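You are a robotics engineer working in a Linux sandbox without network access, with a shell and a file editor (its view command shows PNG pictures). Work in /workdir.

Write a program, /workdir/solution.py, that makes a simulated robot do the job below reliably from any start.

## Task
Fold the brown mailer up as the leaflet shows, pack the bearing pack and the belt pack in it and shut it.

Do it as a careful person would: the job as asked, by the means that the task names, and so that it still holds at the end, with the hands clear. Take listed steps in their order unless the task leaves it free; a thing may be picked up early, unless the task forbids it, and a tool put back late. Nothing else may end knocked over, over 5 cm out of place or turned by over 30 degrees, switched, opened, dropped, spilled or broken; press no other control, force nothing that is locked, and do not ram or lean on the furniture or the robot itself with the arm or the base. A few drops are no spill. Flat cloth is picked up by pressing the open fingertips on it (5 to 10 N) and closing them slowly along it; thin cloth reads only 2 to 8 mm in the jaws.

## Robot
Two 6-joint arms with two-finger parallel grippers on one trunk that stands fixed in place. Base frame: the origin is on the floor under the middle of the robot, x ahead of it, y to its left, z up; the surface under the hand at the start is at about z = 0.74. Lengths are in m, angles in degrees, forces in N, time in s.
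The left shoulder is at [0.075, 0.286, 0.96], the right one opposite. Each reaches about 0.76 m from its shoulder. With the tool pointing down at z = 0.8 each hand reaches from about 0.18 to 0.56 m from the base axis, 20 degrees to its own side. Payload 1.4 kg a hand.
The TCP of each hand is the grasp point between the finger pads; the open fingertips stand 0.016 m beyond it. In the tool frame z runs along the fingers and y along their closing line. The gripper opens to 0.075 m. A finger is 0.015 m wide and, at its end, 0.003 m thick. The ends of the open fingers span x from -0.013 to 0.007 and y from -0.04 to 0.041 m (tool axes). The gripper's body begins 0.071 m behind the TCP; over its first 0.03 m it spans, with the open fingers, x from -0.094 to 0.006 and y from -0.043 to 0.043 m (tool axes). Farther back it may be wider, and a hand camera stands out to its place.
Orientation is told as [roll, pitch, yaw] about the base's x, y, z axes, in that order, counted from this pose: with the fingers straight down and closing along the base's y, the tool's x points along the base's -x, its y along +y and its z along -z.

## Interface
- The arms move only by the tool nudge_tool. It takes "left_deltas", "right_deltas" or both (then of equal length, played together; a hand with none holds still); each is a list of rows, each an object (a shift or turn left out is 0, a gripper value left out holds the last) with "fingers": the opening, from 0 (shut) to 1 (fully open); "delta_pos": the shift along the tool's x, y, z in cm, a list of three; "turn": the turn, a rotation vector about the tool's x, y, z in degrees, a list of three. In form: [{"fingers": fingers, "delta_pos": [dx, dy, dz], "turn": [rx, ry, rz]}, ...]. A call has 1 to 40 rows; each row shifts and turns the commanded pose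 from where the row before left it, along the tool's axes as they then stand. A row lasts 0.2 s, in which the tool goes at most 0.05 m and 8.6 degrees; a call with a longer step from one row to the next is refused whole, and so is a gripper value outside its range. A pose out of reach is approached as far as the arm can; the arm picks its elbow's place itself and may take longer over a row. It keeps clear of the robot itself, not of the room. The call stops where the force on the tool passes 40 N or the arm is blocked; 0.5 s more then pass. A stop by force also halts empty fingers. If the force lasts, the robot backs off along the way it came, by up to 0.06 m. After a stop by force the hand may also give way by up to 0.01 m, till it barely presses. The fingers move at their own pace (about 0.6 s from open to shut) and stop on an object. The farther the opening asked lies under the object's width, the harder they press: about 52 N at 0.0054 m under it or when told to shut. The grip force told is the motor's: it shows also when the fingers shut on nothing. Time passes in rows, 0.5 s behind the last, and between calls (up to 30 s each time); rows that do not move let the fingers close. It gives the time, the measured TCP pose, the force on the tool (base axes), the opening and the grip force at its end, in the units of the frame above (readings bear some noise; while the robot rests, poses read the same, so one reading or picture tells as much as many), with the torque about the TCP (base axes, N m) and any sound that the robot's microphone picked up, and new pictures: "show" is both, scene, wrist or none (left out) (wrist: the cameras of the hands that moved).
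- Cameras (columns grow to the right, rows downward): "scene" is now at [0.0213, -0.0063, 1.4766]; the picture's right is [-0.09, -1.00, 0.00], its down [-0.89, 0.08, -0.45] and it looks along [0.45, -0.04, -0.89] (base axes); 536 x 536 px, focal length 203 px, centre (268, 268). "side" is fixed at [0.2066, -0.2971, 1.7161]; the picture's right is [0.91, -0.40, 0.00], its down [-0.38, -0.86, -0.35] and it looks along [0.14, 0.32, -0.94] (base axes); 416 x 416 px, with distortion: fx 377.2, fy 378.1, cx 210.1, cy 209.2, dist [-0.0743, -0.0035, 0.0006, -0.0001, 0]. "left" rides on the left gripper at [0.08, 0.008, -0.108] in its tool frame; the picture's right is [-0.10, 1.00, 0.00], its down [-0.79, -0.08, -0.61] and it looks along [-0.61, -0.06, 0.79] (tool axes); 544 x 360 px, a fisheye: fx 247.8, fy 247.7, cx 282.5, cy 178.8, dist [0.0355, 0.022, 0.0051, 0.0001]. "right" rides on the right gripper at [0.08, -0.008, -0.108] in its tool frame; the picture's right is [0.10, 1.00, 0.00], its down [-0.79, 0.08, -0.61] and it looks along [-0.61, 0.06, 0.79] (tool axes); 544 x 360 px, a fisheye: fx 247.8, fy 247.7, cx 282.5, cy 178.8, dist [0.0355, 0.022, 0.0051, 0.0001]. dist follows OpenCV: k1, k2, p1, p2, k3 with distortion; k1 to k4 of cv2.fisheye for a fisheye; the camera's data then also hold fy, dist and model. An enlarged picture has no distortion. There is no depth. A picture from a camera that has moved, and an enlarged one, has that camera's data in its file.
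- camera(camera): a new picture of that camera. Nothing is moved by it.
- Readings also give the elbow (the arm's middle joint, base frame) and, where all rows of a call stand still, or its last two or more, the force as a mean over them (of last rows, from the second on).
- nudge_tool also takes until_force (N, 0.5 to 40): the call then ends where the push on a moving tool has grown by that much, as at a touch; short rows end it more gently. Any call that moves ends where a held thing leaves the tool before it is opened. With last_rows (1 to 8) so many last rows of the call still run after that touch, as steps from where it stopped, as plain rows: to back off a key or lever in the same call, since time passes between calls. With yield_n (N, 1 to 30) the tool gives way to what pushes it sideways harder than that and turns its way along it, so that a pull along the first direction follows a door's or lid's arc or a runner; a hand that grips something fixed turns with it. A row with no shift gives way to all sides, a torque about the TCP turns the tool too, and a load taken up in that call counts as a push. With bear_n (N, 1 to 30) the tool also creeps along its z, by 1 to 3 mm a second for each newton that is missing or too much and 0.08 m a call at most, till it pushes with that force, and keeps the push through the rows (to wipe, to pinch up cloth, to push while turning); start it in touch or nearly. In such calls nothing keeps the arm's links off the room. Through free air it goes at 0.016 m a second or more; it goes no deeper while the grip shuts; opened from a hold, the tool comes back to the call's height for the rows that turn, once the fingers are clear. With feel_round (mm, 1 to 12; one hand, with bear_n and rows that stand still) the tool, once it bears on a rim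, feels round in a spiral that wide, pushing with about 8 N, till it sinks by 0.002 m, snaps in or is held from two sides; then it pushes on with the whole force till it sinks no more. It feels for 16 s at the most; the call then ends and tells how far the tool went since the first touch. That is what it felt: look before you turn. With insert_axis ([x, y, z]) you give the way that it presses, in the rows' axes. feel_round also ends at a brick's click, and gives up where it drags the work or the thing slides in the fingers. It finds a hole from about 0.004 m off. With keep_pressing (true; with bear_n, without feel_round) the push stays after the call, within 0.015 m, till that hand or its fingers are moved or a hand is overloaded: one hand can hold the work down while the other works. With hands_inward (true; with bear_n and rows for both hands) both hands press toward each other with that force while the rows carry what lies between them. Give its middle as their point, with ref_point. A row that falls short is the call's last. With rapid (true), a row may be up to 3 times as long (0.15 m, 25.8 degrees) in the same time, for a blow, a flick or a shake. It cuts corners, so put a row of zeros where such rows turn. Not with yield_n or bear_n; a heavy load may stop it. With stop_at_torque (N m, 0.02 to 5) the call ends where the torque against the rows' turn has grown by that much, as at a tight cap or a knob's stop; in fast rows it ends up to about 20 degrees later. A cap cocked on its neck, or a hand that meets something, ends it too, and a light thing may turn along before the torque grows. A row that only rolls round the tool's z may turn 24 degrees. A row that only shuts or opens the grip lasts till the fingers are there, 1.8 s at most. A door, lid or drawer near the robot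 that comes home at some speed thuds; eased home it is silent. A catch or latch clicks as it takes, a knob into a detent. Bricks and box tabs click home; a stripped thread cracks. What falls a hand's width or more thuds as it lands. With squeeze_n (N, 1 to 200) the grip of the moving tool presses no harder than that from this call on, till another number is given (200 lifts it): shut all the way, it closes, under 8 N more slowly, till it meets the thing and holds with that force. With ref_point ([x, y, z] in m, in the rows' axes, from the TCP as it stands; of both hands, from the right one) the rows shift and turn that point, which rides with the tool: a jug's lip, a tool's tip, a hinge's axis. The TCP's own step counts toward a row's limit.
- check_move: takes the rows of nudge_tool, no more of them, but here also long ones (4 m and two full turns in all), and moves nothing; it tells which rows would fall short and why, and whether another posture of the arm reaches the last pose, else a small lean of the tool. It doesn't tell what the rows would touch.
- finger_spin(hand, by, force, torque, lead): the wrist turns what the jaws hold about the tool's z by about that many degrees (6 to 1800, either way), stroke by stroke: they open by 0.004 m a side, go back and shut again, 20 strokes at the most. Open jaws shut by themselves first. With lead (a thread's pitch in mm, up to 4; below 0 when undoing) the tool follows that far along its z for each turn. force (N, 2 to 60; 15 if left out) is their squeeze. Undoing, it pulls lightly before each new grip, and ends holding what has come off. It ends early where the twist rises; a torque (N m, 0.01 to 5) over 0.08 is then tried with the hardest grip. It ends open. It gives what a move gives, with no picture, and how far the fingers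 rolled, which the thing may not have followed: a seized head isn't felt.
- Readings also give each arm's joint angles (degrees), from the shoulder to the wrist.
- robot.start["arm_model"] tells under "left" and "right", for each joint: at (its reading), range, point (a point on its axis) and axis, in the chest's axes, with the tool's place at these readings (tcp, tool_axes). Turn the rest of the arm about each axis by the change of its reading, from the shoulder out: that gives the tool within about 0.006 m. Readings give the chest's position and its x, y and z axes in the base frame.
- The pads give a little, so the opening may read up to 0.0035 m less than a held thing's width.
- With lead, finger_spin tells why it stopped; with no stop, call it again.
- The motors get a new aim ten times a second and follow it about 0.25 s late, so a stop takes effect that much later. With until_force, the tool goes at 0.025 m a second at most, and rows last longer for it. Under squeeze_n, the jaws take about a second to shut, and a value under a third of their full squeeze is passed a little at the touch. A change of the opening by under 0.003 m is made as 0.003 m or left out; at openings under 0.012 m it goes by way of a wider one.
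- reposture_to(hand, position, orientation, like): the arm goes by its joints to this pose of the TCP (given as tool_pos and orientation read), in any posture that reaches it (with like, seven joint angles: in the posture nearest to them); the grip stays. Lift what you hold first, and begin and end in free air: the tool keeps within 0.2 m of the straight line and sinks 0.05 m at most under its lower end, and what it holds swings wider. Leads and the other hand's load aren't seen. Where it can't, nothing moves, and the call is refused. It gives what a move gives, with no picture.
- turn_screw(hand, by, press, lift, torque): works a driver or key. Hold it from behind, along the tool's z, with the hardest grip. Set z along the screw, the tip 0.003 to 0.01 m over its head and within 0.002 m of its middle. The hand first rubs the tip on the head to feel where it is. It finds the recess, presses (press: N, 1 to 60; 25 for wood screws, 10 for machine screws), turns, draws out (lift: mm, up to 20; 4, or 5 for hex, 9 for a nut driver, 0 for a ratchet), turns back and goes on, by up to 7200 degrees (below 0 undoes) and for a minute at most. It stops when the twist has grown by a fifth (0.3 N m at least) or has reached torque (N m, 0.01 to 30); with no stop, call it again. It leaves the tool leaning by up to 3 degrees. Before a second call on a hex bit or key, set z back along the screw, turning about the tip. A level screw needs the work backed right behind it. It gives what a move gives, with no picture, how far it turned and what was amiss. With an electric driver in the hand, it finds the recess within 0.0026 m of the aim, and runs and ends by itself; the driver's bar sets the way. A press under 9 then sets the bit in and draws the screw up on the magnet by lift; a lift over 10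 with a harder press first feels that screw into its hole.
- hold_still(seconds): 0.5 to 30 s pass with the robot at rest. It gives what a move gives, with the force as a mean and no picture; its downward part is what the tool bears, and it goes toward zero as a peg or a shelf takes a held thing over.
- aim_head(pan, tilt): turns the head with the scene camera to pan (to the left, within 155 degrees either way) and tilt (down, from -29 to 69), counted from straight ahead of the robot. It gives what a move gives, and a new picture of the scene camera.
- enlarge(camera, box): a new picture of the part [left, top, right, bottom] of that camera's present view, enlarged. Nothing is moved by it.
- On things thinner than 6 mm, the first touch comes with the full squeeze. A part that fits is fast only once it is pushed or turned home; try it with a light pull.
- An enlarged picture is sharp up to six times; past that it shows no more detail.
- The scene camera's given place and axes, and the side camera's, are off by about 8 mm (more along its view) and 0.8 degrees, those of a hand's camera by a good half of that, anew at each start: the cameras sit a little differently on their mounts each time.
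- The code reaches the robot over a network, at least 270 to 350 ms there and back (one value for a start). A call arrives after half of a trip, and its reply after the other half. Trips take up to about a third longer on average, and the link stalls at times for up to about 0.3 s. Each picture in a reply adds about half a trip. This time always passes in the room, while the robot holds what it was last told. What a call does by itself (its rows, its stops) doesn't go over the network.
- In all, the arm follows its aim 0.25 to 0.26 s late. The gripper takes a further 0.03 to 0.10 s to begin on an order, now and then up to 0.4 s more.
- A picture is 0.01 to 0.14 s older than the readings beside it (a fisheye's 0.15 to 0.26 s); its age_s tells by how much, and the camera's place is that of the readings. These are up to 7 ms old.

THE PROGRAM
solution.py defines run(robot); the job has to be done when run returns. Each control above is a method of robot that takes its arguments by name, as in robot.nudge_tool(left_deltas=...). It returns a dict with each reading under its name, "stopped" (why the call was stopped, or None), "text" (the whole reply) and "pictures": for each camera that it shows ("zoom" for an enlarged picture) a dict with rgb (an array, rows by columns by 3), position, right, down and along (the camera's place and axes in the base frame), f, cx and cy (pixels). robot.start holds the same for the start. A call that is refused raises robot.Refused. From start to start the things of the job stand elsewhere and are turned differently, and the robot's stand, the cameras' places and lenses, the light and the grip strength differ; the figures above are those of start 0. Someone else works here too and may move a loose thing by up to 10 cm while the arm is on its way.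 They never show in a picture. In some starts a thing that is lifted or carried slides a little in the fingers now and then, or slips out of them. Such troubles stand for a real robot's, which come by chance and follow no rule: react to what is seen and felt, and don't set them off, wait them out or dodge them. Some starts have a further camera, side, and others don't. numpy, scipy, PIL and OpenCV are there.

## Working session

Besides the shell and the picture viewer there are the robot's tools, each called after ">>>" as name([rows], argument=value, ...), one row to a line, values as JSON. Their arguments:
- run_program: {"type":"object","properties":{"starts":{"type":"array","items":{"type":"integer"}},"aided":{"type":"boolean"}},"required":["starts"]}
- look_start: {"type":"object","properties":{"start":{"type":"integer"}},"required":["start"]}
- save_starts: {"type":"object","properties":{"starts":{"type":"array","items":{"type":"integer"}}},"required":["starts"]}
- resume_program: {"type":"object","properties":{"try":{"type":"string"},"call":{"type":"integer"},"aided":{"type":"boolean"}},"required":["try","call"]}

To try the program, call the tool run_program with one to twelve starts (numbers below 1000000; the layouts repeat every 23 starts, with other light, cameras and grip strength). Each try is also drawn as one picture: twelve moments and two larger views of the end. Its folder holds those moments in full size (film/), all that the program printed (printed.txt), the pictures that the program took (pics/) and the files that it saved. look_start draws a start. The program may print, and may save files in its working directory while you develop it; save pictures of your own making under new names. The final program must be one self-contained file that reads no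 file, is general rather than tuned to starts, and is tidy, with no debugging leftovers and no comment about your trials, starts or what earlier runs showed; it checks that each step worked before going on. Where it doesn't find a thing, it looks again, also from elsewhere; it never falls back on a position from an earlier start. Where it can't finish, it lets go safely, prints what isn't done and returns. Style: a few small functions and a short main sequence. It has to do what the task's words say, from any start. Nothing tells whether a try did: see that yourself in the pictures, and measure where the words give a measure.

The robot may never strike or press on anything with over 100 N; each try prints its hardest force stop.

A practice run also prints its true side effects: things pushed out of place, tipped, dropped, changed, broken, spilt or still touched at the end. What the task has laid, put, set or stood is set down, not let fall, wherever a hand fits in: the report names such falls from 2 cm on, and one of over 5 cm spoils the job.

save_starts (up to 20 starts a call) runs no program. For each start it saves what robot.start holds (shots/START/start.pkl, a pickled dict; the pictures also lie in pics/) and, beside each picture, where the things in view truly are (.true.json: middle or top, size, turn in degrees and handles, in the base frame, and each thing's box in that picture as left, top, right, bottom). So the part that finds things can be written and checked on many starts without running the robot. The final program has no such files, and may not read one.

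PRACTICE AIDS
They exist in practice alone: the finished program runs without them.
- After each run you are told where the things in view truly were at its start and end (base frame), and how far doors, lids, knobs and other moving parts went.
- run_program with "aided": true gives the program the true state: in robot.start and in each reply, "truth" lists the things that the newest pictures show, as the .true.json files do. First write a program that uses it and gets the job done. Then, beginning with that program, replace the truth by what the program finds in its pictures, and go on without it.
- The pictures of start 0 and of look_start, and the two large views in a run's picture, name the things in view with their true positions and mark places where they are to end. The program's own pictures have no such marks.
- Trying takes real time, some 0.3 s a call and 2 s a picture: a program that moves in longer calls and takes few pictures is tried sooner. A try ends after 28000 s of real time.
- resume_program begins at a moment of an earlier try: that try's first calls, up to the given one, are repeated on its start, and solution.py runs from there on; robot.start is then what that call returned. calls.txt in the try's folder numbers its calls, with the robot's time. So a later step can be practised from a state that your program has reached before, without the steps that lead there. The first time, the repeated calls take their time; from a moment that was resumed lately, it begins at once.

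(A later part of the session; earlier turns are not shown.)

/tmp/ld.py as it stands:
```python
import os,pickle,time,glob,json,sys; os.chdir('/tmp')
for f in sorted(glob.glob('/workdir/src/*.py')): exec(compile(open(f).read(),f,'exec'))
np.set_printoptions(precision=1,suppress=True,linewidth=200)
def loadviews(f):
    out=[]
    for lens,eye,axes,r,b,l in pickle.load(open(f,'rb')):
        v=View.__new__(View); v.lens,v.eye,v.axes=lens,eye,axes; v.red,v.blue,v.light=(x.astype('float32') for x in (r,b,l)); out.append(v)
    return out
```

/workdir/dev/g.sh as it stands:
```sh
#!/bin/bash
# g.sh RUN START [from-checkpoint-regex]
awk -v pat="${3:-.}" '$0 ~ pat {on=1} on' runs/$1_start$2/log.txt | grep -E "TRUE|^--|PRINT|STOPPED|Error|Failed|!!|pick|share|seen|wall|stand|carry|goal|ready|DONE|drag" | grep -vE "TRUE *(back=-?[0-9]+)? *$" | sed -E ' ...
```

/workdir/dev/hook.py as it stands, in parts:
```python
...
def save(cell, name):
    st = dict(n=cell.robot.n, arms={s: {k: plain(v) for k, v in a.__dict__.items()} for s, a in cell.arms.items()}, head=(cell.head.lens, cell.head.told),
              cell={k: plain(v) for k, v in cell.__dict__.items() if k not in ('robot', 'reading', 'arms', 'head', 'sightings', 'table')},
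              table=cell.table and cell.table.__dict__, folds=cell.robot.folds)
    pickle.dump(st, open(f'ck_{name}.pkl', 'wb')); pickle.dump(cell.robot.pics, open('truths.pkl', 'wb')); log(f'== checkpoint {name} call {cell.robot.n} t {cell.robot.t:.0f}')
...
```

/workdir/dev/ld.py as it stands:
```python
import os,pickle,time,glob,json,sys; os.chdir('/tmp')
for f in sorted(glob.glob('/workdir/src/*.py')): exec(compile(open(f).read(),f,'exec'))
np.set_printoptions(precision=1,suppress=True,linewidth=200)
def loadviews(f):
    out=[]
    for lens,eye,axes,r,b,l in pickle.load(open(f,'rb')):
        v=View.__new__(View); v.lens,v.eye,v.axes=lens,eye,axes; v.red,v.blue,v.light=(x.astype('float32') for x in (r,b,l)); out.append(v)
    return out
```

```bash
cd /workdir; cat src/40_cell.py src/47_plan.py src/80_jobs.py
```

```text
# ---------------------------------------------------------------- the robot

OPEN, SHUT = 75, 0


class Cell:
    """The robot, and what is known of the table and the mailer."""

    def __init__(self, robot):
        self.robot, self.reading = robot, robot.start
        self.arms = {side: Arm(side) for side in SIDES}
        self.head, self.head_errors = View(robot.start['pictures']['scene']), np.zeros((2, 3))
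        self.box = self.table = None
        self.sightings, self.sounds, self.packs = [], [], {}
        self.note(robot.start)
        self.take_as_told()
        self.parked_swing = {RIGHT: min(0, self.arms[RIGHT].joints[0]), LEFT: 0}

    def note(self, reading):
        self.reading = reading
        self.sounds += re.findall('heard: (.*)', reading['text'])
        for arm in self.arms.values():
            arm.read(reading)

    def take_as_told(self):
        """Takes the measured poses for the commanded ones, as the robot does after a stop."""
        for arm in self.arms.values():
            tip, axes = arm.as_read
            arm.command = tip - TIP * axes[:, 2], axes

    def play(self, steps, settle=1, **options):
        """Runs the steps of one or both arms.  Card that gives way in the fingers stops a call; the rest then follows."""
        done, count = 0, max(map(len, steps.values())) + settle
        while done < count:
            plans = {self.arms[side]: self.arms[side].rows((part + part[-1:] * count)[done:min(count, done + 40)]) for side, part in steps.items()}
            self.note(self.robot.nudge_tool(**{arm.name + '_deltas': [row for row, _ in plan] for arm, plan in plans.items()}, **options))
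            stopped = self.reading['stopped'] or ''
            gave_way = re.search(r'row (\d+).*left the tool', stopped)
            if not gave_way and (stopped or 'short' in self.reading['text']):
                self.take_as_told()
                for arm in plans:
                    arm.aim = Way(*arm.pose())
                raise Failed(f'a move was cut short: {stopped or "out of reach"}')
            ran = int(gave_way[1]) if gave_way else min(40, count - done)
            for arm, plan in plans.items():
                arm.command, arm.aim, arm.going, arm.turning_point = plan[ran - 1][1]
            if gave_way:
                self.take_as_told()
                steps = {side: steps.get(side, [arm.aim]) for side, arm in self.arms.items()}
            done += ran

    def check_reach(self, side, ways):
        if min(self.arms[side].margin(way) for way in ways) < 0:
            raise Failed(f'the {self.arms[side].name} hand cannot reach its work')

    def move(self, side, *ways, pace=25, braced=False, **options):
        """Moves a hand along straight lines.  If braced, the other hand pushes back as hard as this one pushes."""
        self.check_reach(side, ways)
        steps = {side: self.arms[side].steps(ways, pace)}
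        if braced:
            steps[-side] = [self.arms[-side].aim._replace(force=step.force * (-1, -1, 0)) for step in steps[side]]
        self.play(steps, **options)

    def fly(self, goals):
        """Moves hands through free air, each by its ways in turn."""
        steps, starts = {}, {}
        for side, ways in goals.items():
            self.check_reach(side, ways)
            arm, steps[side] = copy.copy(self.arms[side]), []
            for way in ways:
                steps[side] += arm.glide(way)
                arm.aim = way
            starts[side] = arm.solve(steps[side][-3:][0]) if len(steps[side]) > 2 else arm.joints
        self.play(steps, settle=2)
        for side, start in starts.items():
            self.arms[side].learn_lag(self.arms[side].joints - start)

    def parking(self, side):
        """Ahead of the shoulder, or as far to the right as the arm stood at first, where the table reaches round to that side."""
        swing = spin(self.parked_swing[side] * Z)
        return Way(self.arms[side].shoulder + swing @ vec(165, 0, -30), swing @ POINTING_DOWN)

    def park(self, *sides):
        self.fly({side: [self.parking(side)._replace(grip=SHUT)] for side in sides})

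    def repose(self, side):
        """Sends a hand to its parking pose by its joints, which also makes its command known."""
        arm, way = self.arms[side], self.parking(side)
        like = list(arm.solve(way))
        self.note(self.robot.reposture_to(hand=arm.name, position=list((way.tip + TIP * Z) / 1000),
                                          orientation=[0, 0, float(self.parked_swing[side])], like=like[:2] + [0] + like[2:]))
        arm.command, arm.aim = (way.tip + TIP * Z, way.tool), Way(*arm.pose())
        arm.going, arm.turning_point = np.zeros(6), arm.joints

    def withdraw(self):
        """Sets down a pack that is held, lets go, draws both hands back along their fingers and parks them, wherever they were stopped."""
        def as_far_as_it_goes(side, *ways, **options):
            self.arms[side].aim = Way(*self.arms[side].pose())
            with suppress(Failed):
                self.play({side: self.arms[side].steps(ways, 25)}, **options)

        for side, arm in self.arms.items():
            tip, axes = arm.pose()
            if self.box and arm.opening > 30 and self.reading[arm.name + '_grasp_force'] > 8:
                as_far_as_it_goes(side, Way(vec(*tip[:2], self.box.origin[2]), axes), until_force=15)
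                tip, axes = arm.pose()
            if np.linalg.norm(tip - self.parking(side).tip) > 60:
                as_far_as_it_goes(side, *[Way(tip, axes, grip=min(arm.opening + 40, OPEN) if arm.opening > 1 else SHUT)] * 4, Way(tip - 140 * axes[:, 2], axes))
        for side in SIDES:
            self.repose(side)

    def look(self, point, radius):
        """An enlarged picture from the head, of a ball round the point."""
        self.head.correct(self.head_errors)
        centre, half = self.head.project(point), radius * self.head.lens['f'] / ((point - self.head.eye) @ self.head.axes[:, 2])
        corners = np.clip(np.r_[centre - half, centre + half], 0, 2 * self.head.lens['cx'])
        return View(self.robot.enlarge(camera='scene', box=[int(c) for c in corners])['pictures']['zoom']).correct(self.head_errors)

    def overview(self):
        return View(self.robot.camera(camera='scene')['pictures']['scene']).correct(self.head_errors)

    def track(self, *creases, alone=False):
        """Looks where the mailer is now and how far the named creases are folded; searches for it if it was moved."""
        for attempt in range(3):
            guess = search_mailer(self.overview(), self.box, 60)[1] if attempt else self.box
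            found = fit_mailer(self.look(guess.point((0, 30, 20)), 260), guess, creases, alone and not attempt)
            if found:
                self.box = found
                return
        raise Failed('the mailer is not where, or not folded as, it should be')

    def look_from_hand(self, side):
        arm = self.arms[side]
        return View(self.robot.camera(camera=arm.name)['pictures'][arm.name], arm).correct(arm.errors)


def placed(frame, side, way):
    """A way given in a box's frame for the right hand, in the base frame; mirrored if it is for the left."""
    mirror = frame.axes * (side, 1, 1)
    return Way(frame.origin + mirror @ way.tip, mirror @ way.tool * (1, side, 1), mirror @ way.force, way.grip)


class Rehearsal:
    """Stands in for a hand and only notes the ways that it is sent."""

    def __init__(self, side, frame):
        self.side, self.frame, self.ways = side, frame, []

    def note(self, ways):
        for way in ways:
            self.ways.append(way._replace(grip=self.ways[-1].grip) if way.grip is None and self.ways else way)

    def fly(self, *ways):
        self.note(ways)

    def move(self, *ways, **manner):
        self.note(ways)

    def park(self):
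        pass

    def look(self, *kinds):
        pass

    def check_grip(self, layers):
        pass

    def heard(self, sound):
        return False

    def crease(self, kind):
        return kind if kind in PANELS else (kind, self.side)

    def fold(self, kind):
        return self.frame.folds.get(self.crease(kind), 0)

    def assume(self, folds):
        """Notes how some creases on this hand's side must stand now."""
        self.frame.folds.update({self.crease(kind): angle for kind, angle in folds.items()})

    def press(self, point, axes, force, grip):
        """Comes down on a point and presses on it."""
        self.fly(Way(point + 40 * Z, axes, grip=grip))
        self.move(Way(point + 10 * Z, axes), Way(point, axes), Way(point, axes), Way(point, axes, -force * Z), pace=12)

    def pinch(self, *ways):
        self.move(*ways, ways[-1]._replace(grip=SHUT))
        self.check_grip(1)

    def back_off(self, distance=70):
        tip, axes, *_ = self.ways[-1]
        self.move(Way(tip, axes), Way(tip - distance * axes[:, 2], axes))

    def leave(self, distance=70):
        self.back_off(distance)
        self.park()


class Hand(Rehearsal):
    """A hand at work.  Its ways are written as for the right hand, in the mailer's frame or another."""

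    def __init__(self, cell, side, frame=None):
        super().__init__(side, frame or cell.box)
        self.cell, self.arm, self.sounds_before = cell, cell.arms[side], len(cell.sounds)

    def placed(self, ways):
        self.note(ways)
        return [placed(self.frame, self.side, way) for way in ways]

    def fly(self, *ways):
        self.cell.fly({self.side: self.placed(ways)})

    def move(self, *ways, **manner):
        self.cell.move(self.side, *self.placed(ways), **manner)

    def check_grip(self, layers):
        if not 2.1 * layers - 1.3 < self.arm.opening < layers * CARD + 1.5 * layers ** 2:
            raise Failed(f'the {self.arm.name} hand does not hold the card as it should')

    def park(self):
        self.cell.park(self.side)

    def look(self, *kinds):
        """Sets the frame anew where the mailer is seen now.  The named creases on this hand's side may have changed."""
        self.cell.track(*map(self.crease, kinds), alone=True)
        self.frame = self.cell.box

    def assume(self, folds):
        super().assume(folds)
        self.cell.box.folds.update({self.crease(kind): angle for kind, angle in folds.items()})

    def heard(self, sound):
        """Whether a sound was heard since this hand began its work."""
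        return any(sound in text for text in self.cell.sounds[self.sounds_before:])

    def miss(self):
        """How far the fingertips are from where they were sent."""
        return (self.arm.pose()[0] - self.arm.aim.tip) @ self.frame.axes * (self.side, 1, 1)
# ---------------------------------------------------------------- choosing where to work

Method = namedtuple('Method', 'work side sequels', defaults=((),))      # a sequel must be done in the same place
Frames = namedtuple('Frames', 'origin axes')
ENOUGH, AMPLE = 4, 8


def stacked(boxes):
    return Frames(np.array([box.origin for box in boxes]), np.array([box.axes for box in boxes]))


def frames_at(cell, places, turns):
    """Frames on the table at the places, with their X along the turns."""
    return Frames(raised(places, cell.box.origin[2]), Rotation.from_rotvec(np.angle(turns)[:, None] * Z).as_matrix())


def frame_of(frames, index):
    return Box(frames.origin[index], bearing(*frames.axes[index, :2, 1]))


def rehearse(method):
    """The ways that a method sends the hand at work and its helper, but for those that are near others."""
    frame = Box((0, 0, 0), 90, {'back': 85, 'lid': 6})
    hands, chosen = (Rehearsal(method.side, frame), Rehearsal(-method.side, frame)), []
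    method.work(*hands)
    for hand in hands:
        marks = np.array([way.tip + vec([0, 0, 0], [0, 0, -HAND], [100, 0, -128]) @ way.tool.T + 10 * way.force for way in hand.ways])
        apart = np.full(len(marks), np.inf)
        while apart.max(initial=0) > 35:
            chosen.append((hand.side, hand.ways[apart.argmax()]))
            apart = np.minimum(apart, np.linalg.norm(marks - marks[apart.argmax()], axis=2).max(1))
    return chosen


def comfort(cell, method, frames):
    """For each of some places of the mailer, how much the hands have to spare in a method, in degrees or 3 mm."""
    table = cell.table
    worst = np.max([comfort(cell, sequel, frames) for sequel in method.sequels] or [np.full(len(frames.origin), 20.0)], 0)
    for side, way in rehearse(method):
        left = np.flatnonzero(worst > -10)
        arm, way = cell.arms[side], placed(Frames(frames.origin[left], frames.axes[left]), side, way)
        points = arm.outline(way, arm.inverse(way.tip, way.tool))
        room = np.minimum(table.room(flat(points), points[..., 2] - cell.box.origin[2]).min(0), table.from_end(flat(points[-2:])).min(0) - 65)
        if np.any(way.force[:, 2] < -3):
            room = np.minimum(room, table.depth(flat(way.tip)) + 4)
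        worst[left] = np.min([worst[left], arm.margin(way), room / 3], 0)
    return worst


def best_method(cell, methods):
    """The method that the hands can do best where the mailer lies now, and its comfort."""
    comforts = [comfort(cell, method, stacked([cell.box]))[0] for method in methods]
    return methods[np.argmax(comforts)], max(comforts)


def best_place(cell, jobs):
    """A place for the mailer that serves the first job and many of the next, and is not far to go.  Also tells how many."""
    table, box = cell.table, cell.box
    depth, along, turn = (part.ravel() for part in np.meshgrid(np.arange(5, 330, 10), np.arange(100, 800, 20), np.arange(-180, 180, 10)))
    origins, turns = (table.edge + depth + 1j * (table.end + along)) * table.inward, table.inward * np.exp(1j * np.radians(turn - 90))
    centres = origins + turns * flat(box.middle())
    free = (np.min([room_for(cell, centres + turns * point) for point in footprint(box)], 0) > 16) & (table.depth(centres) > 45)
    frames, distance = frames_at(cell, origins[free], turns[free]), way_to_go(centres[free], turns[free], box)
    best, worst, left = (-np.inf, None, 0), np.full(free.sum(), 14.0), np.arange(free.sum())
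    for count, job in enumerate(jobs, 1):
        some = Frames(frames.origin[left], frames.axes[left])
        worst[left] = np.minimum(worst[left], np.max([comfort(cell, method, some) for method in job.methods], 0))
        left = left[worst[left] > (ENOUGH if count == 1 else AMPLE - 1)]
        if not len(left):
            break
        scores = 150 * count + 40 * worst[left] - distance[left]
        index = left[scores.argmax()]
        best = max(best, (scores.max(), index, count))
    if not best[2]:
        raise Failed('there is no place on the table where both hands reach the mailer')
    return frame_of(frames, best[1]).changed(folds=box.folds), best[2]


def carry_toward(cell, goal):
    """Takes the mailer by its front wall and slides it toward the goal, as far as the better hand can.
    Till the back wall is up the grip is low, which sets the floor down if the mailer has rocked."""
    lower = -27 * Z * (cell.box.folds['back'] < 50)
    shift = np.r_[(goal.origin - cell.box.origin)[:2], wrap(goal.heading - cell.box.heading)]
    frames = [cell.box.changed(share * shift) for share in np.linspace(0, 1, 13)]
    paths = {side: [placed(frame, side, on_front_wall(lower)) for frame in frames] for side in SIDES}
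    spare = {side: np.minimum.accumulate([cell.arms[side].margin(way) for way in paths[side]]) for side in SIDES}
    side = max(SIDES, key=lambda side: np.clip(spare[side], 0, AMPLE).sum())
    count = max(1, (spare[side] > 1).sum())
    hold_front_wall(Hand(cell, side), 0, lower)
    cell.move(side, *paths[side][:count], pace=15)
    cell.box = frames[count - 1]
    release_front_wall(Hand(cell, side), lower)
    cell.track()


def bring_within_reach(cell, jobs):
    """Moves the mailer, if need be, to where the first job can be done, and returns the method for it."""
    can_carry, too_late = cell.box.folds.get('front', 0) > 60, cell.box.is_settled(('wing', RIGHT)) and cell.box.folds['lid'] > 15
    if best_method(cell, jobs[0].methods)[1] < ENOUGH + can_carry and not too_late:
        goal, count = best_place(cell, jobs)
        for stroke in range(16):
            least = np.minimum.accumulate([best_method(cell, job.methods)[1] for job in jobs[:count]])
            if least[-1] > ENOUGH + 1 or least[0] > ENOUGH and (stroke > 8 or way_to_go(*centre_and_turn(cell.box), goal) < 20):
                break
            (carry_toward if can_carry else drag_toward)(cell, goal)
        else:
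            raise Failed('the mailer could not be brought to its place')
    return best_method(cell, jobs[0].methods)[0]


# ---------------------------------------------------------------- the job

def fold(cell, jobs):
    """Does the first of the jobs, and tells whether its creases stand as they should."""
    job, method = jobs[0], bring_within_reach(cell, jobs)
    method.work(Hand(cell, method.side), Hand(cell, -method.side))
    cell.box = cell.box.changed(folds={name: angle for name, angle in job.folds.items() if not cell.box.is_settled(name)})
    cell.track(*job.folds)
    return all(cell.box.folds[name] >= least for name, least in job.least.items())


def shut(cell, jobs):
    if fold(cell, jobs) and is_lid_down(cell):
        return True
    cell.box = cell.box.changed(folds={'lid': 52, 'tuck': RESTING['tuck']})
    cell.track('lid')
    return False


Job = namedtuple('Job', 'name methods folds least do', defaults=({}, {}, fold))


def either_hand(work, sequels=()):
    return [Method(work, side, sequels) for side in SIDES]


JOBS = [
    Job('make room', [], do=make_room),
    Job('look closely', [], do=look_closely),
    Job('crease the lid', either_hand(crease_lid), {'lid': 9}, {'lid': 5}),
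    Job('raise the back wall', either_hand(raise_back_wall), {'back': 22}, {'back': 10}),
    Job('lift the front wall', either_hand(lift_front_wall), {'front': 35}, {'front': 20}),
    Job('fold the front wall up', either_hand(fold_front_wall), {'front': 80, **{('front ear', side): -25 for side in SIDES}}, {'front': 68}),
    Job('fold the back wall up', either_hand(fold_back_wall), {'back': 85, 'lid': 4}, {'back': 68}),
    *[Job('fold two ears in', [Method(fold_ears, side)], {('front ear', side): 85, ('back ear', side): 85},
          {('front ear', side): 68, ('back ear', side): 68}) for side in SIDES],
    *[job for side in SIDES for job in (
        Job('lift a side flap', [Method(lift_side_flap, side)], {('outer', side): 30}, {('outer', side): 16}),
        Job('roll a side wall in', [Method(roll_side_wall, side, [Method(roll_curled_flap, side)])], {('outer', side): 50, ('rim', side): 50, ('inner', side): 60},
            {('inner', side): LATCHED['inner']}))],
    *[Job(name, either_hand(reach_berths), do=stow) for name in PACKS],
    Job('fold the tuck flap', either_hand(fold_tuck), {'tuck': 50}, {'tuck': RESTING['tuck']}),
    Job('fold the wings', either_hand(fold_wings, either_hand(shut_lid)), {'lid': 24}, {('wing', side): RESTING['wing'] for side in SIDES}),
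    Job('shut the lid', either_hand(shut_lid), {'lid': 90}, do=shut),
]


def persist(cell, jobs):
    """Does the first of the jobs, anew if need be."""
    job = jobs[0]
    for attempt in range(4):
        try:
            if job.do(cell, jobs):
                return
            print(f'{job.name}: the result is not as it should be')
        except Failed as trouble:
            print(f'{job.name}: {trouble}')
            cell.withdraw()
            cell.track(*job.folds)
    raise Failed('it did not work in four attempts')


def run(robot):
    cell, jobs = Cell(robot), list(JOBS)
    try:
        get_ready(cell)
        while jobs:
            persist(cell, jobs)
            jobs.pop(0)
        print('The mailer is folded, packed and shut.')
    except (Failed, robot.Refused) as trouble:
        cell.withdraw()
        print(f'Stopped: {trouble}.  Not done: {"; ".join(job.name for job in jobs)}.')
```

```bash
cd /workdir; cat src/70_packs.py; sed -n 1,277p src/30_vision.py | grep -n "^def \|^class \|    def "
```

```text
# ---------------------------------------------------------------- the packs
# A pack is gripped across its width, with the hand leaning along its length.

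LEANS, PACKING_LEAN = (0, 18, 33, 40), 33


def over_pack(lean, height, grip=None):
    return Way(vec(0, 0, height), tool(90, lean), grip=grip)


def reach_down(lean):
    return lambda hand, helper=None: hand.move(over_pack(lean, 70, OPEN), over_pack(lean, 8))


def grasp_comfort(cell, side, lean, frames):
    """The hand's comfort over some places of a pack.  It is less where the hand leans toward the mailer."""
    camera = flat(frames.origin + side * (100 + 1.5 * lean) * frames.axes[..., 0])
    apart = abs(camera - flat(cell.box.origin)) if cell.box.folds.get('back', 0) > 45 else np.inf
    return np.minimum(comfort(cell, Method(reach_down(lean), side), frames), np.maximum((apart - 150) / 3, ENOUGH - 1))


def grasp_frame(cell, name, side, lean):
    """The pack's frame, turned end for end if that suits the hand better, and the hand's comfort there."""
    frames = [cell.packs[name].changed((0, 0, turn)) for turn in (0, 180)]
    comforts = grasp_comfort(cell, side, lean, stacked(frames))
    return frames[comforts.argmax()], comforts.max()


def find_packs(cell, views, names):
    """Notes where those of the named packs lie that the views show.  Tells whether they showed all."""
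    found = {name: sight_pack(views, PACKS[name], cell.box.origin[2]) for name in names}
    for name in filter(found.get, names):
        if name not in cell.packs:
            cell.table.clear(flat(found[name].origin), 65)
        cell.packs[name] = found[name]
    return all(found.values())


def look_for_pack(cell, name):
    """Looks where a pack lay last, then from the parked hands, then all over the table."""
    def views():
        if name in cell.packs:
            yield cell.look(cell.packs[name].origin, 200)
        yield from map(cell.look_from_hand, SIDES)
        yield from (cell.look(vec(420, y, cell.box.origin[2]), 300) for y in (0, -350, 350))
        for place in (cell.table.edge + 60 + 1j * (cell.table.end + np.arange(150, 900, 180))) * cell.table.inward:
            arm = min(cell.arms.values(), key=lambda arm: abs(place - flat(arm.shoulder)))
            way = reaching(arm, raised(place, 950))._replace(grip=OPEN)
            if arm.margin(way) > 2:
                cell.fly({arm.side: [way]})
                yield cell.look_from_hand(arm.side)
                cell.park(arm.side)

    if not any(find_packs(cell, [view], [name]) for view in views()):
        raise Failed(f'the {name} was not found')
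    cell.park(*SIDES)


def check_hold(hand, name):
    if abs(hand.arm.opening - PACKS[name].width) > 7:
        raise Failed(f'the {name} is not in the hand')


def pick_up(cell, name, side, lean):
    """Goes over the pack till the hand's camera shows it right below, and lifts it."""
    for _ in range(4):
        hand = Hand(cell, side, grasp_frame(cell, name, side, lean)[0])
        hand.fly(over_pack(lean, 70, OPEN))
        if not find_packs(cell, [cell.look_from_hand(side)], [name]):
            raise Failed(f'the {name} is not where it was')
        if np.linalg.norm(cell.packs[name].origin - hand.frame.origin) < 25:
            break
    hand = Hand(cell, side, grasp_frame(cell, name, side, lean)[0])
    hand.move(over_pack(lean, 35), over_pack(lean, 20), over_pack(lean, 3), over_pack(lean, 3), pace=12)
    hand.move(over_pack(lean, 3, SHUT), over_pack(lean, 3))
    check_hold(hand, name)
    hand.move(over_pack(lean, 38))


def set_down(hand, name, lean, height):
    """Carries the held pack over the origin of the hand's frame, at a height, and lowers it there."""
    hand.move(over_pack(lean, height), pace=35)
    check_hold(hand, name)
    hand.move(over_pack(lean, 15), over_pack(lean, 2), over_pack(lean, 2), pace=12)
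    hand.move(over_pack(lean, 2, PACKS[name].width + 12), over_pack(lean, 2))
    hand.move(over_pack(lean, max(height, 70)))
    hand.park()
    hand.cell.packs[name] = hand.frame


def put_aside(cell, name, route, least=-1000):
    """Moves a pack to a free spot as far as need be from the mailer's route, and turns it handily for packing."""
    places = flat(GRID[::5, ::5]).ravel()
    others = [abs(places - flat(pack.origin)) - 50 for other, pack in cell.packs.items() if other != name]
    places = places[(np.min([cell.table.room(places), *others], 0) > 50) & (cell.table.depth(places) > 45)]
    places, turns = (part.ravel() for part in np.meshgrid(places, np.exp(1j * np.radians([-70, -35, 0, 35, 70]))))
    worth = np.minimum(abs(places[:, None] - route).min(1), 335) - 0.1 * abs(places - flat(cell.packs[name].origin))
    plans = []
    for side in SIDES:
        frames = frames_at(cell, places, side * turns * (flat(cell.arms[side].shoulder) - places))
        for_packing = grasp_comfort(cell, side, PACKING_LEAN, frames)
        for lean in LEANS:
            ease = np.minimum(np.minimum(for_packing, grasp_comfort(cell, side, lean, frames)), grasp_frame(cell, name, side, lean)[1])
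            scores = np.where(ease > ENOUGH + 1, worth + 4 * np.minimum(ease, 10) - lean / 2, -np.inf)
            plans.append((scores.max(), side, lean, frame_of(frames, scores.argmax())))
    score, side, lean, spot = max(plans, key=lambda plan: plan[0])
    if score > least:
        pick_up(cell, name, side, lean)
        hand = Hand(cell, side, spot)
        hand.fly(over_pack(lean, 38))
        set_down(hand, name, lean, 38)


def make_room(cell, jobs):
    """Puts aside the packs that lie where the flat blank has to go."""
    trial, route, jobs = copy.copy(cell), [centre_and_turn(cell.box)[0]], [job for job in jobs if job.methods]
    trial.packs = {}
    while jobs:
        goal, count = best_place(trial, jobs)
        route.append(centre_and_turn(goal)[0])
        trial.box, jobs = goal.changed(folds={name: fold for job in jobs[:count] for name, fold in job.folds.items()}), jobs[count:]
    for name, pack in list(cell.packs.items()):
        apart = abs(flat(pack.origin) - np.array(route)).min()
        if apart < 295:
            bring_to_hand(cell, name)
            put_aside(cell, name, np.array(route), apart + 20)
    return True


def reach_berths(hand, helper):
    hand.move(*[Way(vec(x, 0, height), tool(0, PACKING_LEAN), grip=60) for x in (-30, 30) for height in (5, 85)])


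def is_packed(cell, name):
    """Whether a pack's colour is seen inside the mailer."""
    view, pack = cell.look(cell.box.origin, 150), PACKS[name]
    points = cell.box.point([(x, y, CARD + PACK_HEIGHT) for x in range(-76, 77, 2) for y in range(-48, 49, 2)])
    return 4 * pack.is_its_colour(*view.sample(view.project(points))).sum() > 0.15 * pack.length * pack.width


def draw_pack(hand, helper=None):
    hand.press(PACK_HEIGHT * Z, tool(90, 33), 4, SHUT)
    hand.move(*[Way(vec(x, 0, PACK_HEIGHT), tool(90, 33), vec(1.5, 0, -4)) for x in (10, 80)], pace=12)
    hand.leave(50)


def draw_nearer(cell, name):
    """Draws a pack toward the open table in front of an arm, with a fingertip."""
    place, turns, plans = flat(cell.packs[name].origin), np.exp(1j * np.radians(np.arange(0, 360, 15))), []
    ends = place + 75 * turns
    free = (cell.table.room(ends) > 35) & (cell.table.depth(ends) > 35) & (abs(ends[:, None] - flat(cell.box.edges()[0])).min(1) > 35)
    for arm in cell.arms.values():
        frames = frames_at(cell, np.full(len(turns), place), arm.side * turns)
        costs = abs(abs(ends - flat(arm.shoulder)) - 380) - np.minimum(cell.table.from_end(ends), 170)
        costs = np.where(free & (comfort(cell, Method(draw_pack, arm.side), frames) > 1), costs, np.inf)
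        plans.append((costs.min(), arm.side, frame_of(frames, costs.argmin())))
    cost, side, frame = min(plans, key=lambda plan: plan[0])
    if cost < np.inf:
        draw_pack(Hand(cell, side, frame))


def bring_to_hand(cell, name):
    """Finds a pack, and draws it nearer for as long as no hand can grip it well."""
    look_for_pack(cell, name)
    for _ in range(3):
        if max(grasp_frame(cell, name, side, lean)[1] for side in SIDES for lean in LEANS) < ENOUGH + 2:
            draw_nearer(cell, name)
            look_for_pack(cell, name)


def make_handy(cell, name):
    """Shifts a pack if it cannot be gripped for packing where it lies, and returns the hand that is to pack it."""
    def best_hand():
        return max((grasp_frame(cell, name, side, PACKING_LEAN)[1], side) for side in SIDES)

    bring_to_hand(cell, name)
    if best_hand()[0] < ENOUGH:
        put_aside(cell, name, flat(cell.box.origin[None]))
    if best_hand()[0] < 0:
        raise Failed(f'the {name} is out of reach')
    return best_hand()[1]


def stow(cell, jobs):
    """Fetches a pack and lays it in the mailer, carrying it low and round the lid.  Tells whether it lies there."""
    name = jobs[0].name
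    if not is_packed(cell, name):
        side = make_handy(cell, name)
        bring_within_reach(cell, [jobs[0]._replace(methods=[Method(reach_berths, side)]), *jobs[1:]])
        pick_up(cell, name, side, PACKING_LEAN)
        x, y, _ = cell.box.local(cell.packs[name].origin)
        round_lid = ([(np.sign(x) * 250, 60, 38)] if y > 60 else []) + [(np.sign(x) * 190, -10, 38)]
        ways = [placed(cell.box, side, Way(vec(*point) * (side, 1, 1), tool(0, PACKING_LEAN))) for point in round_lid]
        cell.fly({side: [way for way in ways if cell.arms[side].margin(way) > 2] or [cell.parking(side)]})
        cell.track()
        cell.move(side, cell.arms[side].aim._replace(tip=cell.arms[side].aim.tip * (1, 1, 0) + (cell.box.origin[2] + 85) * Z))
        set_down(Hand(cell, side, Box(cell.box.point((PACKS[name].berth, 0, CARD)), cell.box.heading - 90 * side)), name, PACKING_LEAN, 82)
        cell.track()
        if not is_packed(cell, name):
            return False
    cell.packs.pop(name, None)
    return True


3:def table_colour(red, blue, light):
15:class View:
18:    def __init__(self, picture, arm=None):
28:    def correct(self, errors):
39:    def project(self, points):
50:    def sample(self, pixels, *channels):
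55:def is_table(red, blue, light):
59:def is_card(red, blue, light):
67:def from_above(view, height):
72:def search_mailer(view, box, turn=180):
98:def pack_outlines(view, pack, level):
108:def sight_pack(views, pack, height):
129:def edge_points(box, match):
134:def match_outline(view, box, reach, is_beyond):
155:def misfit(view, points, match):
159:def sight_blank(view, box):
163:    def residuals(nudge):
179:class Likeness:
182:    def __init__(self, view):
190:    def cover(self, box):
197:    def score(self, box):
203:    def flaw(self, box):
212:def fit_folds(likeness, box, worked, alone):
215:    def moved(change):
218:    def merit(guess):
240:def fit_mailer(view, box, worked, alone):
253:def adjust(sightings, arms, head_errors, table):
259:    def unpack(values):
265:    def residuals(values):
```

```bash
cd /workdir; sed -n 1,128p src/30_vision.py; W=150 dev/g.sh 094 80 | head -50; ls runs/094_start80/pics | head -50
```

```text
# ---------------------------------------------------------------- pictures

def table_colour(red, blue, light):
    """The greenest of the colours that fill a good part of a picture."""
    plausible = (light > 4.1) & (red > -0.3) & (red < 0.2) & (blue > -0.5) & (blue < -0.13)
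    if plausible.sum() < 500:
        return -0.1, -0.3, 4.8
    centre = np.sort(red[plausible])[min(red.size // 60, plausible.sum() // 2)]
    for _ in range(3):
        near = plausible & (abs(red - centre) < 0.05)
        centre = np.median(red[near])
    return [np.median(part[near]) for part in (red, blue, light)]


class View:
    """A picture with its camera.  `red` and `blue` are log colour ratios, counted from the table's green."""

    def __init__(self, picture, arm=None):
        self.lens = {key: picture.get(key) for key in ('f', 'fy', 'cx', 'cy', 'dist', 'model')}
        self.told = 1000 * vec(*picture['position']), np.c_[picture['right'], picture['down'], picture['along']]
        self.arm, self.joints, self.hand = arm, arm and arm.joints, arm and arm.as_read
        self.eye, self.axes = self.told
        logs = np.log(cv2.GaussianBlur(picture['rgb'].astype('float32'), (0, 0), 0.7) + 4)
        self.light, red, blue = logs[..., 1], logs[..., 0] - logs[..., 1], logs[..., 2] - logs[..., 1]
        table = table_colour(red, blue, self.light)
        self.red, self.blue, self.table_light = red - table[0], blue - table[1], table[2]

    def correct(self, errors):
        """Sets the camera's true place, from its arm's errors or from its own shift and turn."""
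        eye, axes = self.told
        if self.arm:
            (told_tip, told_tool), (tip, true_tool) = self.hand, self.arm.pose(self.joints, errors)
            eye = tip + true_tool @ ((eye - told_tip) @ told_tool + errors[4])
            self.eye, self.axes = eye, true_tool @ spin(errors[5]) @ told_tool.T @ axes
        else:
            self.eye, self.axes = eye + errors[0], spin(errors[1]) @ axes
        return self

    def project(self, points):
        x, y, z = np.moveaxis((points - self.eye) @ self.axes, -1, 0)
        lens = self.lens
        if lens['model'] == 'fisheye':
            radius = np.hypot(x, y) + 1e-9
            angle = np.arctan2(radius, z)
            scale = angle * np.polyval([*lens['dist'][::-1], 1], angle ** 2) / radius
        else:
            scale = 1 / np.maximum(z, 1)
        return np.stack([lens['cx'] + lens['f'] * x * scale, lens['cy'] + (lens['fy'] or lens['f']) * y * scale], -1)

    def sample(self, pixels, *channels):
        where = [pixels[..., 1] - 0.5, pixels[..., 0] - 0.5]
        return [map_coordinates(getattr(self, name), where, order=1, cval=np.nan) for name in channels or ('red', 'blue', 'light')]


def is_table(red, blue, light):
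    return (abs(red) < 0.1) & (abs(blue) < 0.12) & (light > 3.3)


def is_card(red, blue, light):
    return (red > 0.29) & (red < 0.62) & (blue < -0.06) & (blue > -0.42) & (light > 3.2)


CELL = 3
GRID = np.stack(np.meshgrid(np.arange(-100, 900, CELL), np.arange(-900, 800, CELL), indexing='ij'), -1)


def from_above(view, height):
    """The view's colours on a level grid."""
    return view.sample(view.project(np.dstack([GRID, np.full(GRID.shape[:2], height)])))


def search_mailer(view, box, turn=180):
    """The place and heading at which the mailer, folded like `box`, fits the picture best, and the share of it that does."""
    height, middle = box.origin[2] + CARD, box.point(MIDDLE)
    colours = from_above(view, height)
    evidence = is_card(*colours).astype('float32') - is_table(*colours)
    half, best = 100, (0, box)
    for heading in box.heading + np.arange(-turn, turn, 4):
        turned = Box(middle - spin((heading - 90) * Z) @ MIDDLE, heading, box.folds)
        shape = np.zeros((2 * half + 1, 2 * half + 1), 'float32')
        for name, (axes, origin) in turned.frames().items():
            rays = origin + PANELS[name].outline @ axes[:, :2].T - view.eye
            corners = (view.eye + rays * (height - view.eye[2]) / rays[:, 2:] - middle) / CELL + half
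            cv2.fillPoly(shape, [np.round(corners[:, 1::-1]).astype('int32')], 1)
        scores = cv2.filter2D(evidence, -1, 2 * shape - cv2.dilate(shape, np.ones((11, 11))), borderType=cv2.BORDER_CONSTANT)
        spot = np.unravel_index(scores.argmax(), scores.shape)
        if scores[spot] / shape.sum() > best[0]:
            best = scores[spot] / shape.sum(), turned.changed((*GRID[spot] - middle[:2], 0))
    return best


Pack = namedtuple('Pack', 'length width berth is_its_colour')
PACK_HEIGHT = 17
PACKS = {'belt pack': Pack(70, 48, 27, lambda red, blue, light: (blue > 0.4) & (red < 0.05)),
         'bearing pack': Pack(64, 38, -30, lambda red, blue, light: (red > 0.64) & (blue < -0.3))}


def pack_outlines(view, pack, level):
    """Outlines on a level of what has a pack's colour: by itself, and with the pale label and glare next to it."""
    red, blue, light = from_above(view, level)
    own = pack.is_its_colour(red, blue, light).astype('uint8')
    pale = (blue + 0.3 * red > 0.1) & (light > view.table_light - 0.45) & (cv2.dilate(own, np.ones((23, 23))) > 0)
    masks = [cv2.morphologyEx(mask, cv2.MORPH_CLOSE, np.ones((size, size))) for mask, size in ((own, 11), (own | pale, 3))]
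    return [[cv2.convexHull(GRID[c[:, 0, 1], c[:, 0, 0]].astype('float32'))
             for c in cv2.findContours(mask, cv2.RETR_EXTERNAL, cv2.CHAIN_APPROX_NONE)[0] if len(c) > 30] for mask in masks]


def sight_pack(views, pack, height):
    """The frame of what is most like a pack on the table, X along its length.  Its footprint is what its outline
    covers both at its foot and at its top."""
    best, least = None, 22
    ring = np.array([(x * (pack.length / 2 + 25), y * (pack.width / 2 + 25), 0) for x in (-1, -0.5, 0, 0.5, 1) for y in (-1, 1)])
    for view in views:
        for feet, tops in zip(pack_outlines(view, pack, height), pack_outlines(view, pack, height + PACK_HEIGHT)):
            for area, common in (cv2.intersectConvexConvex(foot, top) for foot in feet for top in tops):
                if area > 0.6 * pack.length * pack.width:
                    centre, size, angle = cv2.minAreaRect(common)
                    frame = Box((*centre, height), angle + 90 * (size[0] > size[1]))
                    misfit = (abs(max(size) + 2 - pack.length) + abs(min(size) + 2 - pack.width) + 25 * (1 - area / np.prod(size))
                              + np.linalg.norm(frame.origin - view.eye) / view.lens['f'] * 3)
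                    if misfit < least and is_table(*view.sample(view.project(frame.point(ring)))).mean() > 0.25:
                        best, least = frame, misfit
    return best


Match = namedtuple('Match', 'index face normal pixel')


 [3] TRUE [0.289, -0.323, 0.741] -48.0 tilt 0 back=-0
 ready [ 292.5 -320.2 742. ] -47 edge 283 inward -44 end -378 {'belt pack': (array([ 137., -555.]), 17), 'bearing pack': (array([ 402., -113.]), 153)}
 goal [ 293.3 -197.7 742. ] -24 1
 goal [390.6 -97. 742. ] -24 3
 goal [ 398.3 -132.2 742. ] -24 1
 goal [ 447.6 -124.3 742. ] -14 1
 goal [ 419.3 -124.8 742. ] 6 2
 goal [ 412.2 -117.8 742. ] -4 8
 wall draw nearer
 pick belt pack 1 0 [ 202.9 -523.3]
 pick bearing pack 1 33 [ 401.9 -112.2]
PRINT make room: the bearing pack is not where it was
 seen [ 292.6 -320.2 742. ] -47.0 
 goal [ 293.3 -197.7 742. ] -24 1
 goal [390.6 -97. 742. ] -24 3
 goal [ 398.3 -132.2 742. ] -24 1
 goal [ 447.6 -124.3 742. ] -14 1
 goal [ 419.3 -124.8 742. ] 6 2
 goal [ 412.2 -117.8 742. ] -4 8
 pick belt pack 1 18 [ 286.1 -640.8]
 pick bearing pack 1 33 [ 401.9 -112.2]
PRINT make room: the bearing pack is not where it was
 seen [ 292.6 -320.2 742. ] -47.0 
 goal [ 293.3 -197.7 742. ] -24 1
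 goal [390.6 -97. 742. ] -24 3
 goal [ 398.3 -132.2 742. ] -24 1
 goal [ 447.6 -124.3 742. ] -14 1
 goal [ 419.3 -124.8 742. ] 6 2
 goal [ 412.2 -117.8 742. ] -4 8
 pick bearing pack 1 33 [ 401.9 -112.2]
PRINT make room: the bearing pack is not where it was
 seen [ 292.6 -320.2 742. ] -47.0 
 goal [ 293.3 -197.7 742. ] -24 1
 goal [390.6 -97. 742. ] -24 3
 goal [ 398.3 -132.2 742. ] -24 1
 goal [ 447.6 -124.3 742. ] -14 1
 goal [ 419.3 -124.8 742. ] 6 2
 goal [ 412.2 -117.8 742. ] -4 8
 pick bearing pack 1 33 [ 401.9 -112.2]
PRINT make room: the bearing pack is not where it was
 seen [ 292.6 -320.2 742. ] -47.0 
STOPPED Traceback (most recent call last):
 raise Failed('it did not work in four attempts')
<run_path>.Failed: it did not work in four attempts
000_left.json
000_left.png
000_right.json
000_right.png
000_scene.json
000_scene.png
000_side.json
000_side.png
003_scene.json
003_scene.png
004_zoom.json
004_zoom.png
006_right.json
006_right.png
009_right.json
009_right.png
011_right.json
011_right.png
014_right.json
014_right.png
016_right.json
016_right.png
020_left.json
020_left.png
023_left.json
023_left.png
025_left.json
025_left.png
028_left.json
028_left.png
030_right.json
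030_right.png
032_scene.json
032_scene.png
033_zoom.json
033_zoom.png
035_right.json
035_right.png
044_zoom.json
044_zoom.png
045_right.json
045_right.png
049_right.json
049_right.png
062_zoom.json
062_zoom.png
066_right.json
066_right.png
071_zoom.json
071_zoom.png
```

```bash
cd /workdir; ls runs/094_start80/pics/*.png | tail -22 | xargs -n1 basename | tr '\n' ' '; echo; ls runs/094_start82/pics/*.png | tail -12| xargs -n1 basename | tr '\n' ' '; echo;  ls runs/094_start83/pics/*.png | tail -12| xargs -n1 basename | tr '\n' ' '; cat dev/pic.py; cat dev/cal.py | head -60; cat dev/ld2.py
```

```text
032_scene.png 033_zoom.png 035_right.png 044_zoom.png 045_right.png 049_right.png 062_zoom.png 066_right.png 071_zoom.png 072_zoom.png 073_right.png 077_right.png 090_zoom.png 093_right.png 098_zoom.png 099_zoom.png 103_right.png 108_zoom.png 109_zoom.png 113_right.png 117_zoom.png 118_zoom.png 
063_right.png 067_right.png 080_zoom.png 084_right.png 088_zoom.png 089_zoom.png 093_right.png 098_zoom.png 099_zoom.png 103_right.png 108_zoom.png 109_zoom.png 
041_right.png 046_zoom.png 047_zoom.png 052_right.png 057_zoom.png 058_zoom.png 063_right.png 068_zoom.png 069_zoom.png 073_right.png 079_zoom.png 080_zoom.png """python3 dev/pic.py RUN c1,c2,..|a-b [cols w] : zoom pictures by call number -> /tmp/a.png"""
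import sys,glob,os,numpy as np
from PIL import Image,ImageDraw
def bycall(run,kind='zoom'):
    d=glob.glob(f'/workdir/runs/{run}*')[0]
    calls=[int(l.split()[0].strip(':')) for l in open(d+'/calls.txt') if 'enlarge' in l]; pics=sorted(glob.glob(d+'/pics/*_zoom.png'))
    return dict(zip(calls[-len(pics):],pics))
if __name__=='__main__':
    items=[]; args=sys.argv[1:]
    while args and not (args[0].isdigit() and len(args[0])==1):
        m=bycall(args[0])
        for part in args[1].split(','):
            a,_,b=part.partition('-'); items+=[(f'{args[0][-2:]}:{n}',f) for n,f in m.items() if int(a)<=n<=int(b or a)]
        args=args[2:]
    cols=int(args[0]) if args else 3; w=int(args[1]) if len(args)>1 else 480
    W=Image.new('RGB',(cols*w,w*-(-len(items)//cols)))
    for k,(n,f) in enumerate(items):
        i=Image.open(f).convert('RGB'); i=i.resize((w,int(i.height*w/i.width)),Image.LANCZOS)
        a=np.array(i)/255.; i=Image.fromarray((np.clip(a*1.25,0,1)**0.75*255).astype('uint8'))
        ImageDraw.Draw(i).text((3,3),n,fill=(255,255,0)); W.paste(i,((k%cols)*w,k//cols*w))
    W.save('/tmp/a.png'); print([n for n,_ in items])
exec(open('/workdir/dev/ld2.py').read())
st0 = pickle.load(open('/workdir/shots/0/start.pkl','rb'))
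MOUNT = {}
for s in SIDES:
    a = Arm(s); a.read(st0); v = View(st0['pictures'][a.name]); tip, ax = a.as_read
    MOUNT[s] = (v.eye - tip) @ ax, ax.T @ v.axes
def wrist_view(cell, f):
    s = RIGHT if f.endswith('right.png') else LEFT; a = cell.arms[s]; p = loadpic(f); v = View(p)
    ax = Rotation.from_matrix(v.axes @ MOUNT[s][1].T).as_matrix(); a.as_read = v.eye - ax @ MOUNT[s][0], ax; a.joints = a.inverse(*a.as_read)
    return View(p, a).correct(a.errors)
def report(cell):
    return ' '.join(f'{np.sqrt(np.mean(misfit(v.correct(v.arm.errors if v.arm else cell.head_errors), b.point(p), m)**2)):.1f}' for b, v, p, m in cell.sightings)
def replay(run, verbose=True):
    d = glob.glob(f'/workdir/runs/{run}')[0]
    fs = [f for f in sorted(glob.glob(d + '/pics/*.png')) if not os.path.basename(f).startswith('000')]
    cell = Cell.__new__(Cell); cell.arms = {s: Arm(s) for s in SIDES}; cell.head_errors = np.zeros((2, 3)); cell.sightings = []
    for a in cell.arms.values(): a.joints = vec(0, 20, 90, 60, 90, 0)
    share, box = search_mailer(View(loadpic(fs[0])), Box((400, 0, 740), 0)); z = View(loadpic(fs[1])).correct(cell.head_errors)
    cell.sightings.append((box, z, *sight_blank(z, box))); recalibrate(cell)
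    wr = [f for f in fs[2:12] if f.endswith(('left.png', 'right.png'))]
    for i, f in enumerate(wr):
        v = wrist_view(cell, f); s = sight_blank(v, cell.box)
        if s: cell.sightings.append((cell.box, v, *s))
        if s and sum(w.arm is v.arm for _, w, *_ in cell.sightings) == 1 or i in (4, len(wr) - 1): recalibrate(cell)
        if verbose: print(os.path.basename(f), s and len(s[0]), cell.box.origin, round(cell.box.heading, 1), report(cell))
    return cell
if __name__ == '__main__':
    for run in sys.argv[1:]:
        cell = replay(run); print(cell.head_errors.ravel(), [np.abs(a.errors / ARM_DOUBT).max().round(1) for a in cell.arms.values()])
exec(open('/tmp/ld.py').read())
from PIL import Image
def unplain(o): return Way(*o[1]) if o[0] == 'Way' else Box(*o[1:]) if o[0] == 'Box' else {k: unplain(v) for k, v in o[1].items()} if o[0] == 'dict' else o[1]
def loadcell(run,ck):
    st=pickle.load(open(glob.glob(f'/workdir/runs/{run}*')[-1]+f'/ck_{ck}.pkl','rb')); cell=Cell.__new__(Cell); cell.arms={s:Arm(s) for s in SIDES}
    for s in SIDES: cell.arms[s].__dict__.update({k: unplain(v) for k, v in st['arms'][s].items()})
    cell.__dict__.update({k: unplain(v) for k, v in st['cell'].items()})
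    if st['table']: cell.table = Table.__new__(Table); cell.table.__dict__.update(st['table'])
    return cell
def loadpic(f):
    j=json.load(open(f[:-4]+'.json')); j['rgb']=np.array(Image.open(f).convert('RGB')); return j
```

```bash
cd /workdir; python3 - <<'E'
from PIL import Image
fs=['runs/094_start80/pics/077_right.png','runs/094_start80/pics/103_right.png','runs/094_start82/pics/103_right.png','runs/094_start83/pics/073_right.png']
W=Image.new('RGB',(1088,720))
for k,f in enumerate(fs): W.paste(Image.open(f).convert('RGB'),((k%2)*544,k//2*360))
W.save('/tmp/a.png')
E
```

```text
(no output)
```

View /tmp/a.png

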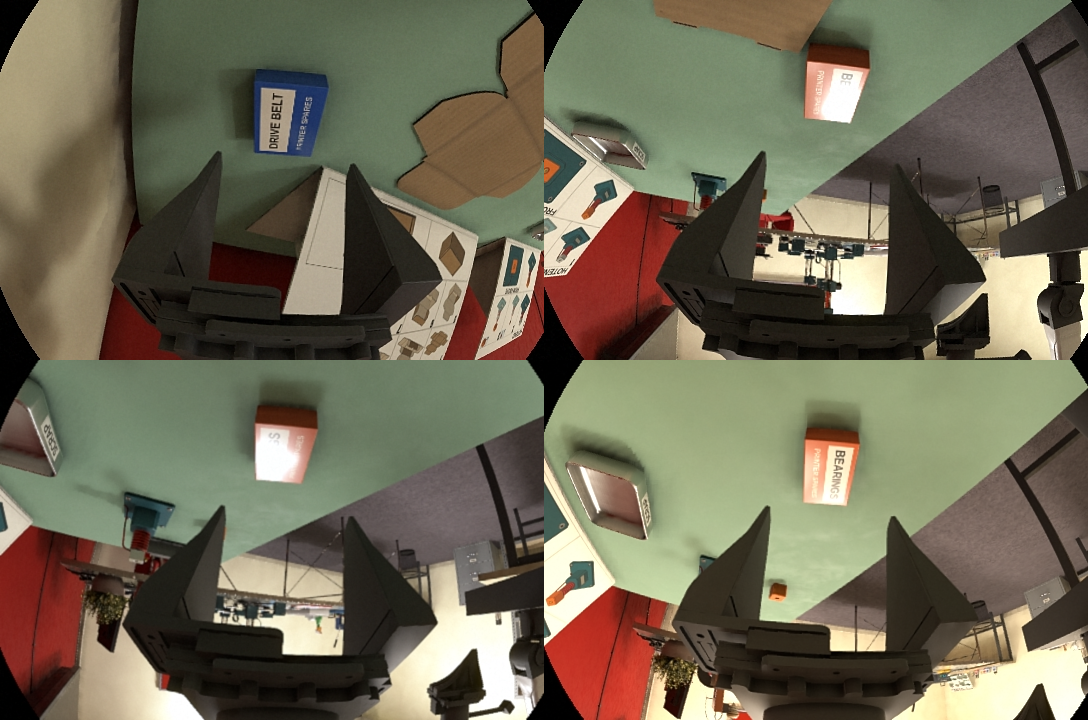

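```bash
cd /workdir; cat /tmp/ld.py; cat dev/common.py | head -120; ls runs/094_start80/
```

```text
import os,pickle,time,glob,json,sys; os.chdir('/tmp')
for f in sorted(glob.glob('/workdir/src/*.py')): exec(compile(open(f).read(),f,'exec'))
np.set_printoptions(precision=1,suppress=True,linewidth=200)
def loadviews(f):
    out=[]
    for lens,eye,axes,r,b,l in pickle.load(open(f,'rb')):
        v=View.__new__(View); v.lens,v.eye,v.axes=lens,eye,axes; v.red,v.blue,v.light=(x.astype('float32') for x in (r,b,l)); out.append(v)
    return out
def J(cell, s):
    a = cell.arms[s]; p, ax = a.command
    log('     q-aim', a.joints - a.solve(a.aim), 'told-q', a.inverse(p + TIP * ax[:, 2], ax) - a.joints, 'lag', a.going * a.lag(a.joints))
_best_place = best_place
def best_place(cell, jobs):
    goal, count = _best_place(cell, jobs); log('  goal', goal.origin, f'{wrap(goal.heading):.0f}', count); return goal, count
_drag = drag
def drag(cell, side, path):
    global VERBOSE
    v, VERBOSE = VERBOSE, False; log('  drag', side, np.round(path[0]), np.round(path[-1])); _drag(cell, side, path); VERBOSE = v
_bring = bring_within_reach
def bring_within_reach(cell, jobs):
    m = _bring(cell, jobs); log('--', jobs[0].name, m.work.__name__, m.side, f'{best_method(cell, jobs[0].methods)[1]:.0f}')
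    if jobs[0] in JOBS: save(cell, f'pre{len(JOBS) - len(jobs)}_{cell.robot.n}')
    return m
def do(cell, first, last=None):
    for i in range(first, (last or first) + 1):
        ok = JOBS[i].do(cell, JOBS[i:]); save(cell, f'j{i}')
        if not ok and hasattr(cell.robot.r, 'nudge_tool'): raise Failed('not done: ' + JOBS[i].name)
PEEK = set()
_hmove = Hand.move
def hmove(self, *ways, **kw):
    import sys
    name = sys._getframe(1).f_code.co_name; n = SPLIT.get(name, 99)
    for i in range(0, len(ways), n):
        _hmove(self, *ways[i:i + n], **kw)
        if name in PEEK or name in SPLIT: shot(self.cell, *PEEK_AT)
SPLIT = {}
Hand.move = hmove
PEEK_AT = ((0, 20, 40), 230)
def is_packed(cell, name):
    view, pack = cell.look(cell.box.origin, 150), PACKS[name]
    points = cell.box.point([(x, y, CARD + PACK_HEIGHT) for x in range(-76, 77, 2) for y in range(-48, 49, 2)])
    share = 4 * pack.is_its_colour(*view.sample(view.project(points))).sum() / (pack.length * pack.width); log(f'  {name} share {share:.2f}')
    return share > 0.15
print = lambda *a, **k: log('PRINT', *a)
def full(cell, first=None, last=99):
    import traceback
    try:
        if first is None:
            get_ready(cell); log('  ready', cell.box.origin, f'{cell.box.heading:.0f} edge {cell.table.edge:.0f} inward {np.degrees(np.angle(cell.table.inward)):.0f} end {cell.table.end:.0f}', {k: (v.origin[:2].round(), round(v.heading)) for k, v in cell.packs.items()}, 'sightings', len(cell.sightings)); save(cell, 'cal')
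        for i in range(first or 0, min(last + 1, len(JOBS))):
            persist(cell, JOBS[i:]); save(cell, f'j{i}')
        log('ALL DONE', cell.robot.n, f'{cell.robot.t:.0f}s')
    except Exception:
        log('STOPPED', traceback.format_exc()[-900:]); save(cell, 'stop')
    if cell.box: shot(cell, *PEEK_AT)
_pick = pick_up
def pick_up(cell, name, side, lean): log('  pick', name, side, lean, cell.packs[name].origin[:2]); _pick(cell, name, side, lean)
_carry = carry_toward
def carry_toward(cell, goal): log('  carry'); _carry(cell, goal)
_wall = draw_nearer
def draw_nearer(cell, name): log("  wall draw nearer"); _wall(cell, name)
_slu = stand_lid_up
def stand_lid_up(hand):
    if isinstance(hand, Hand): log('  stand lid up', f"{hand.fold('back'):.0f} {hand.fold('lid'):.0f}")
    _slu(hand)
    if isinstance(hand, Hand): shot(hand.cell, *PEEK_AT)
calls.txt
ck_cal.pkl
ck_stop.pkl
film
film.png
log.txt
pics
printed.txt
solution.py
truths.pkl
```

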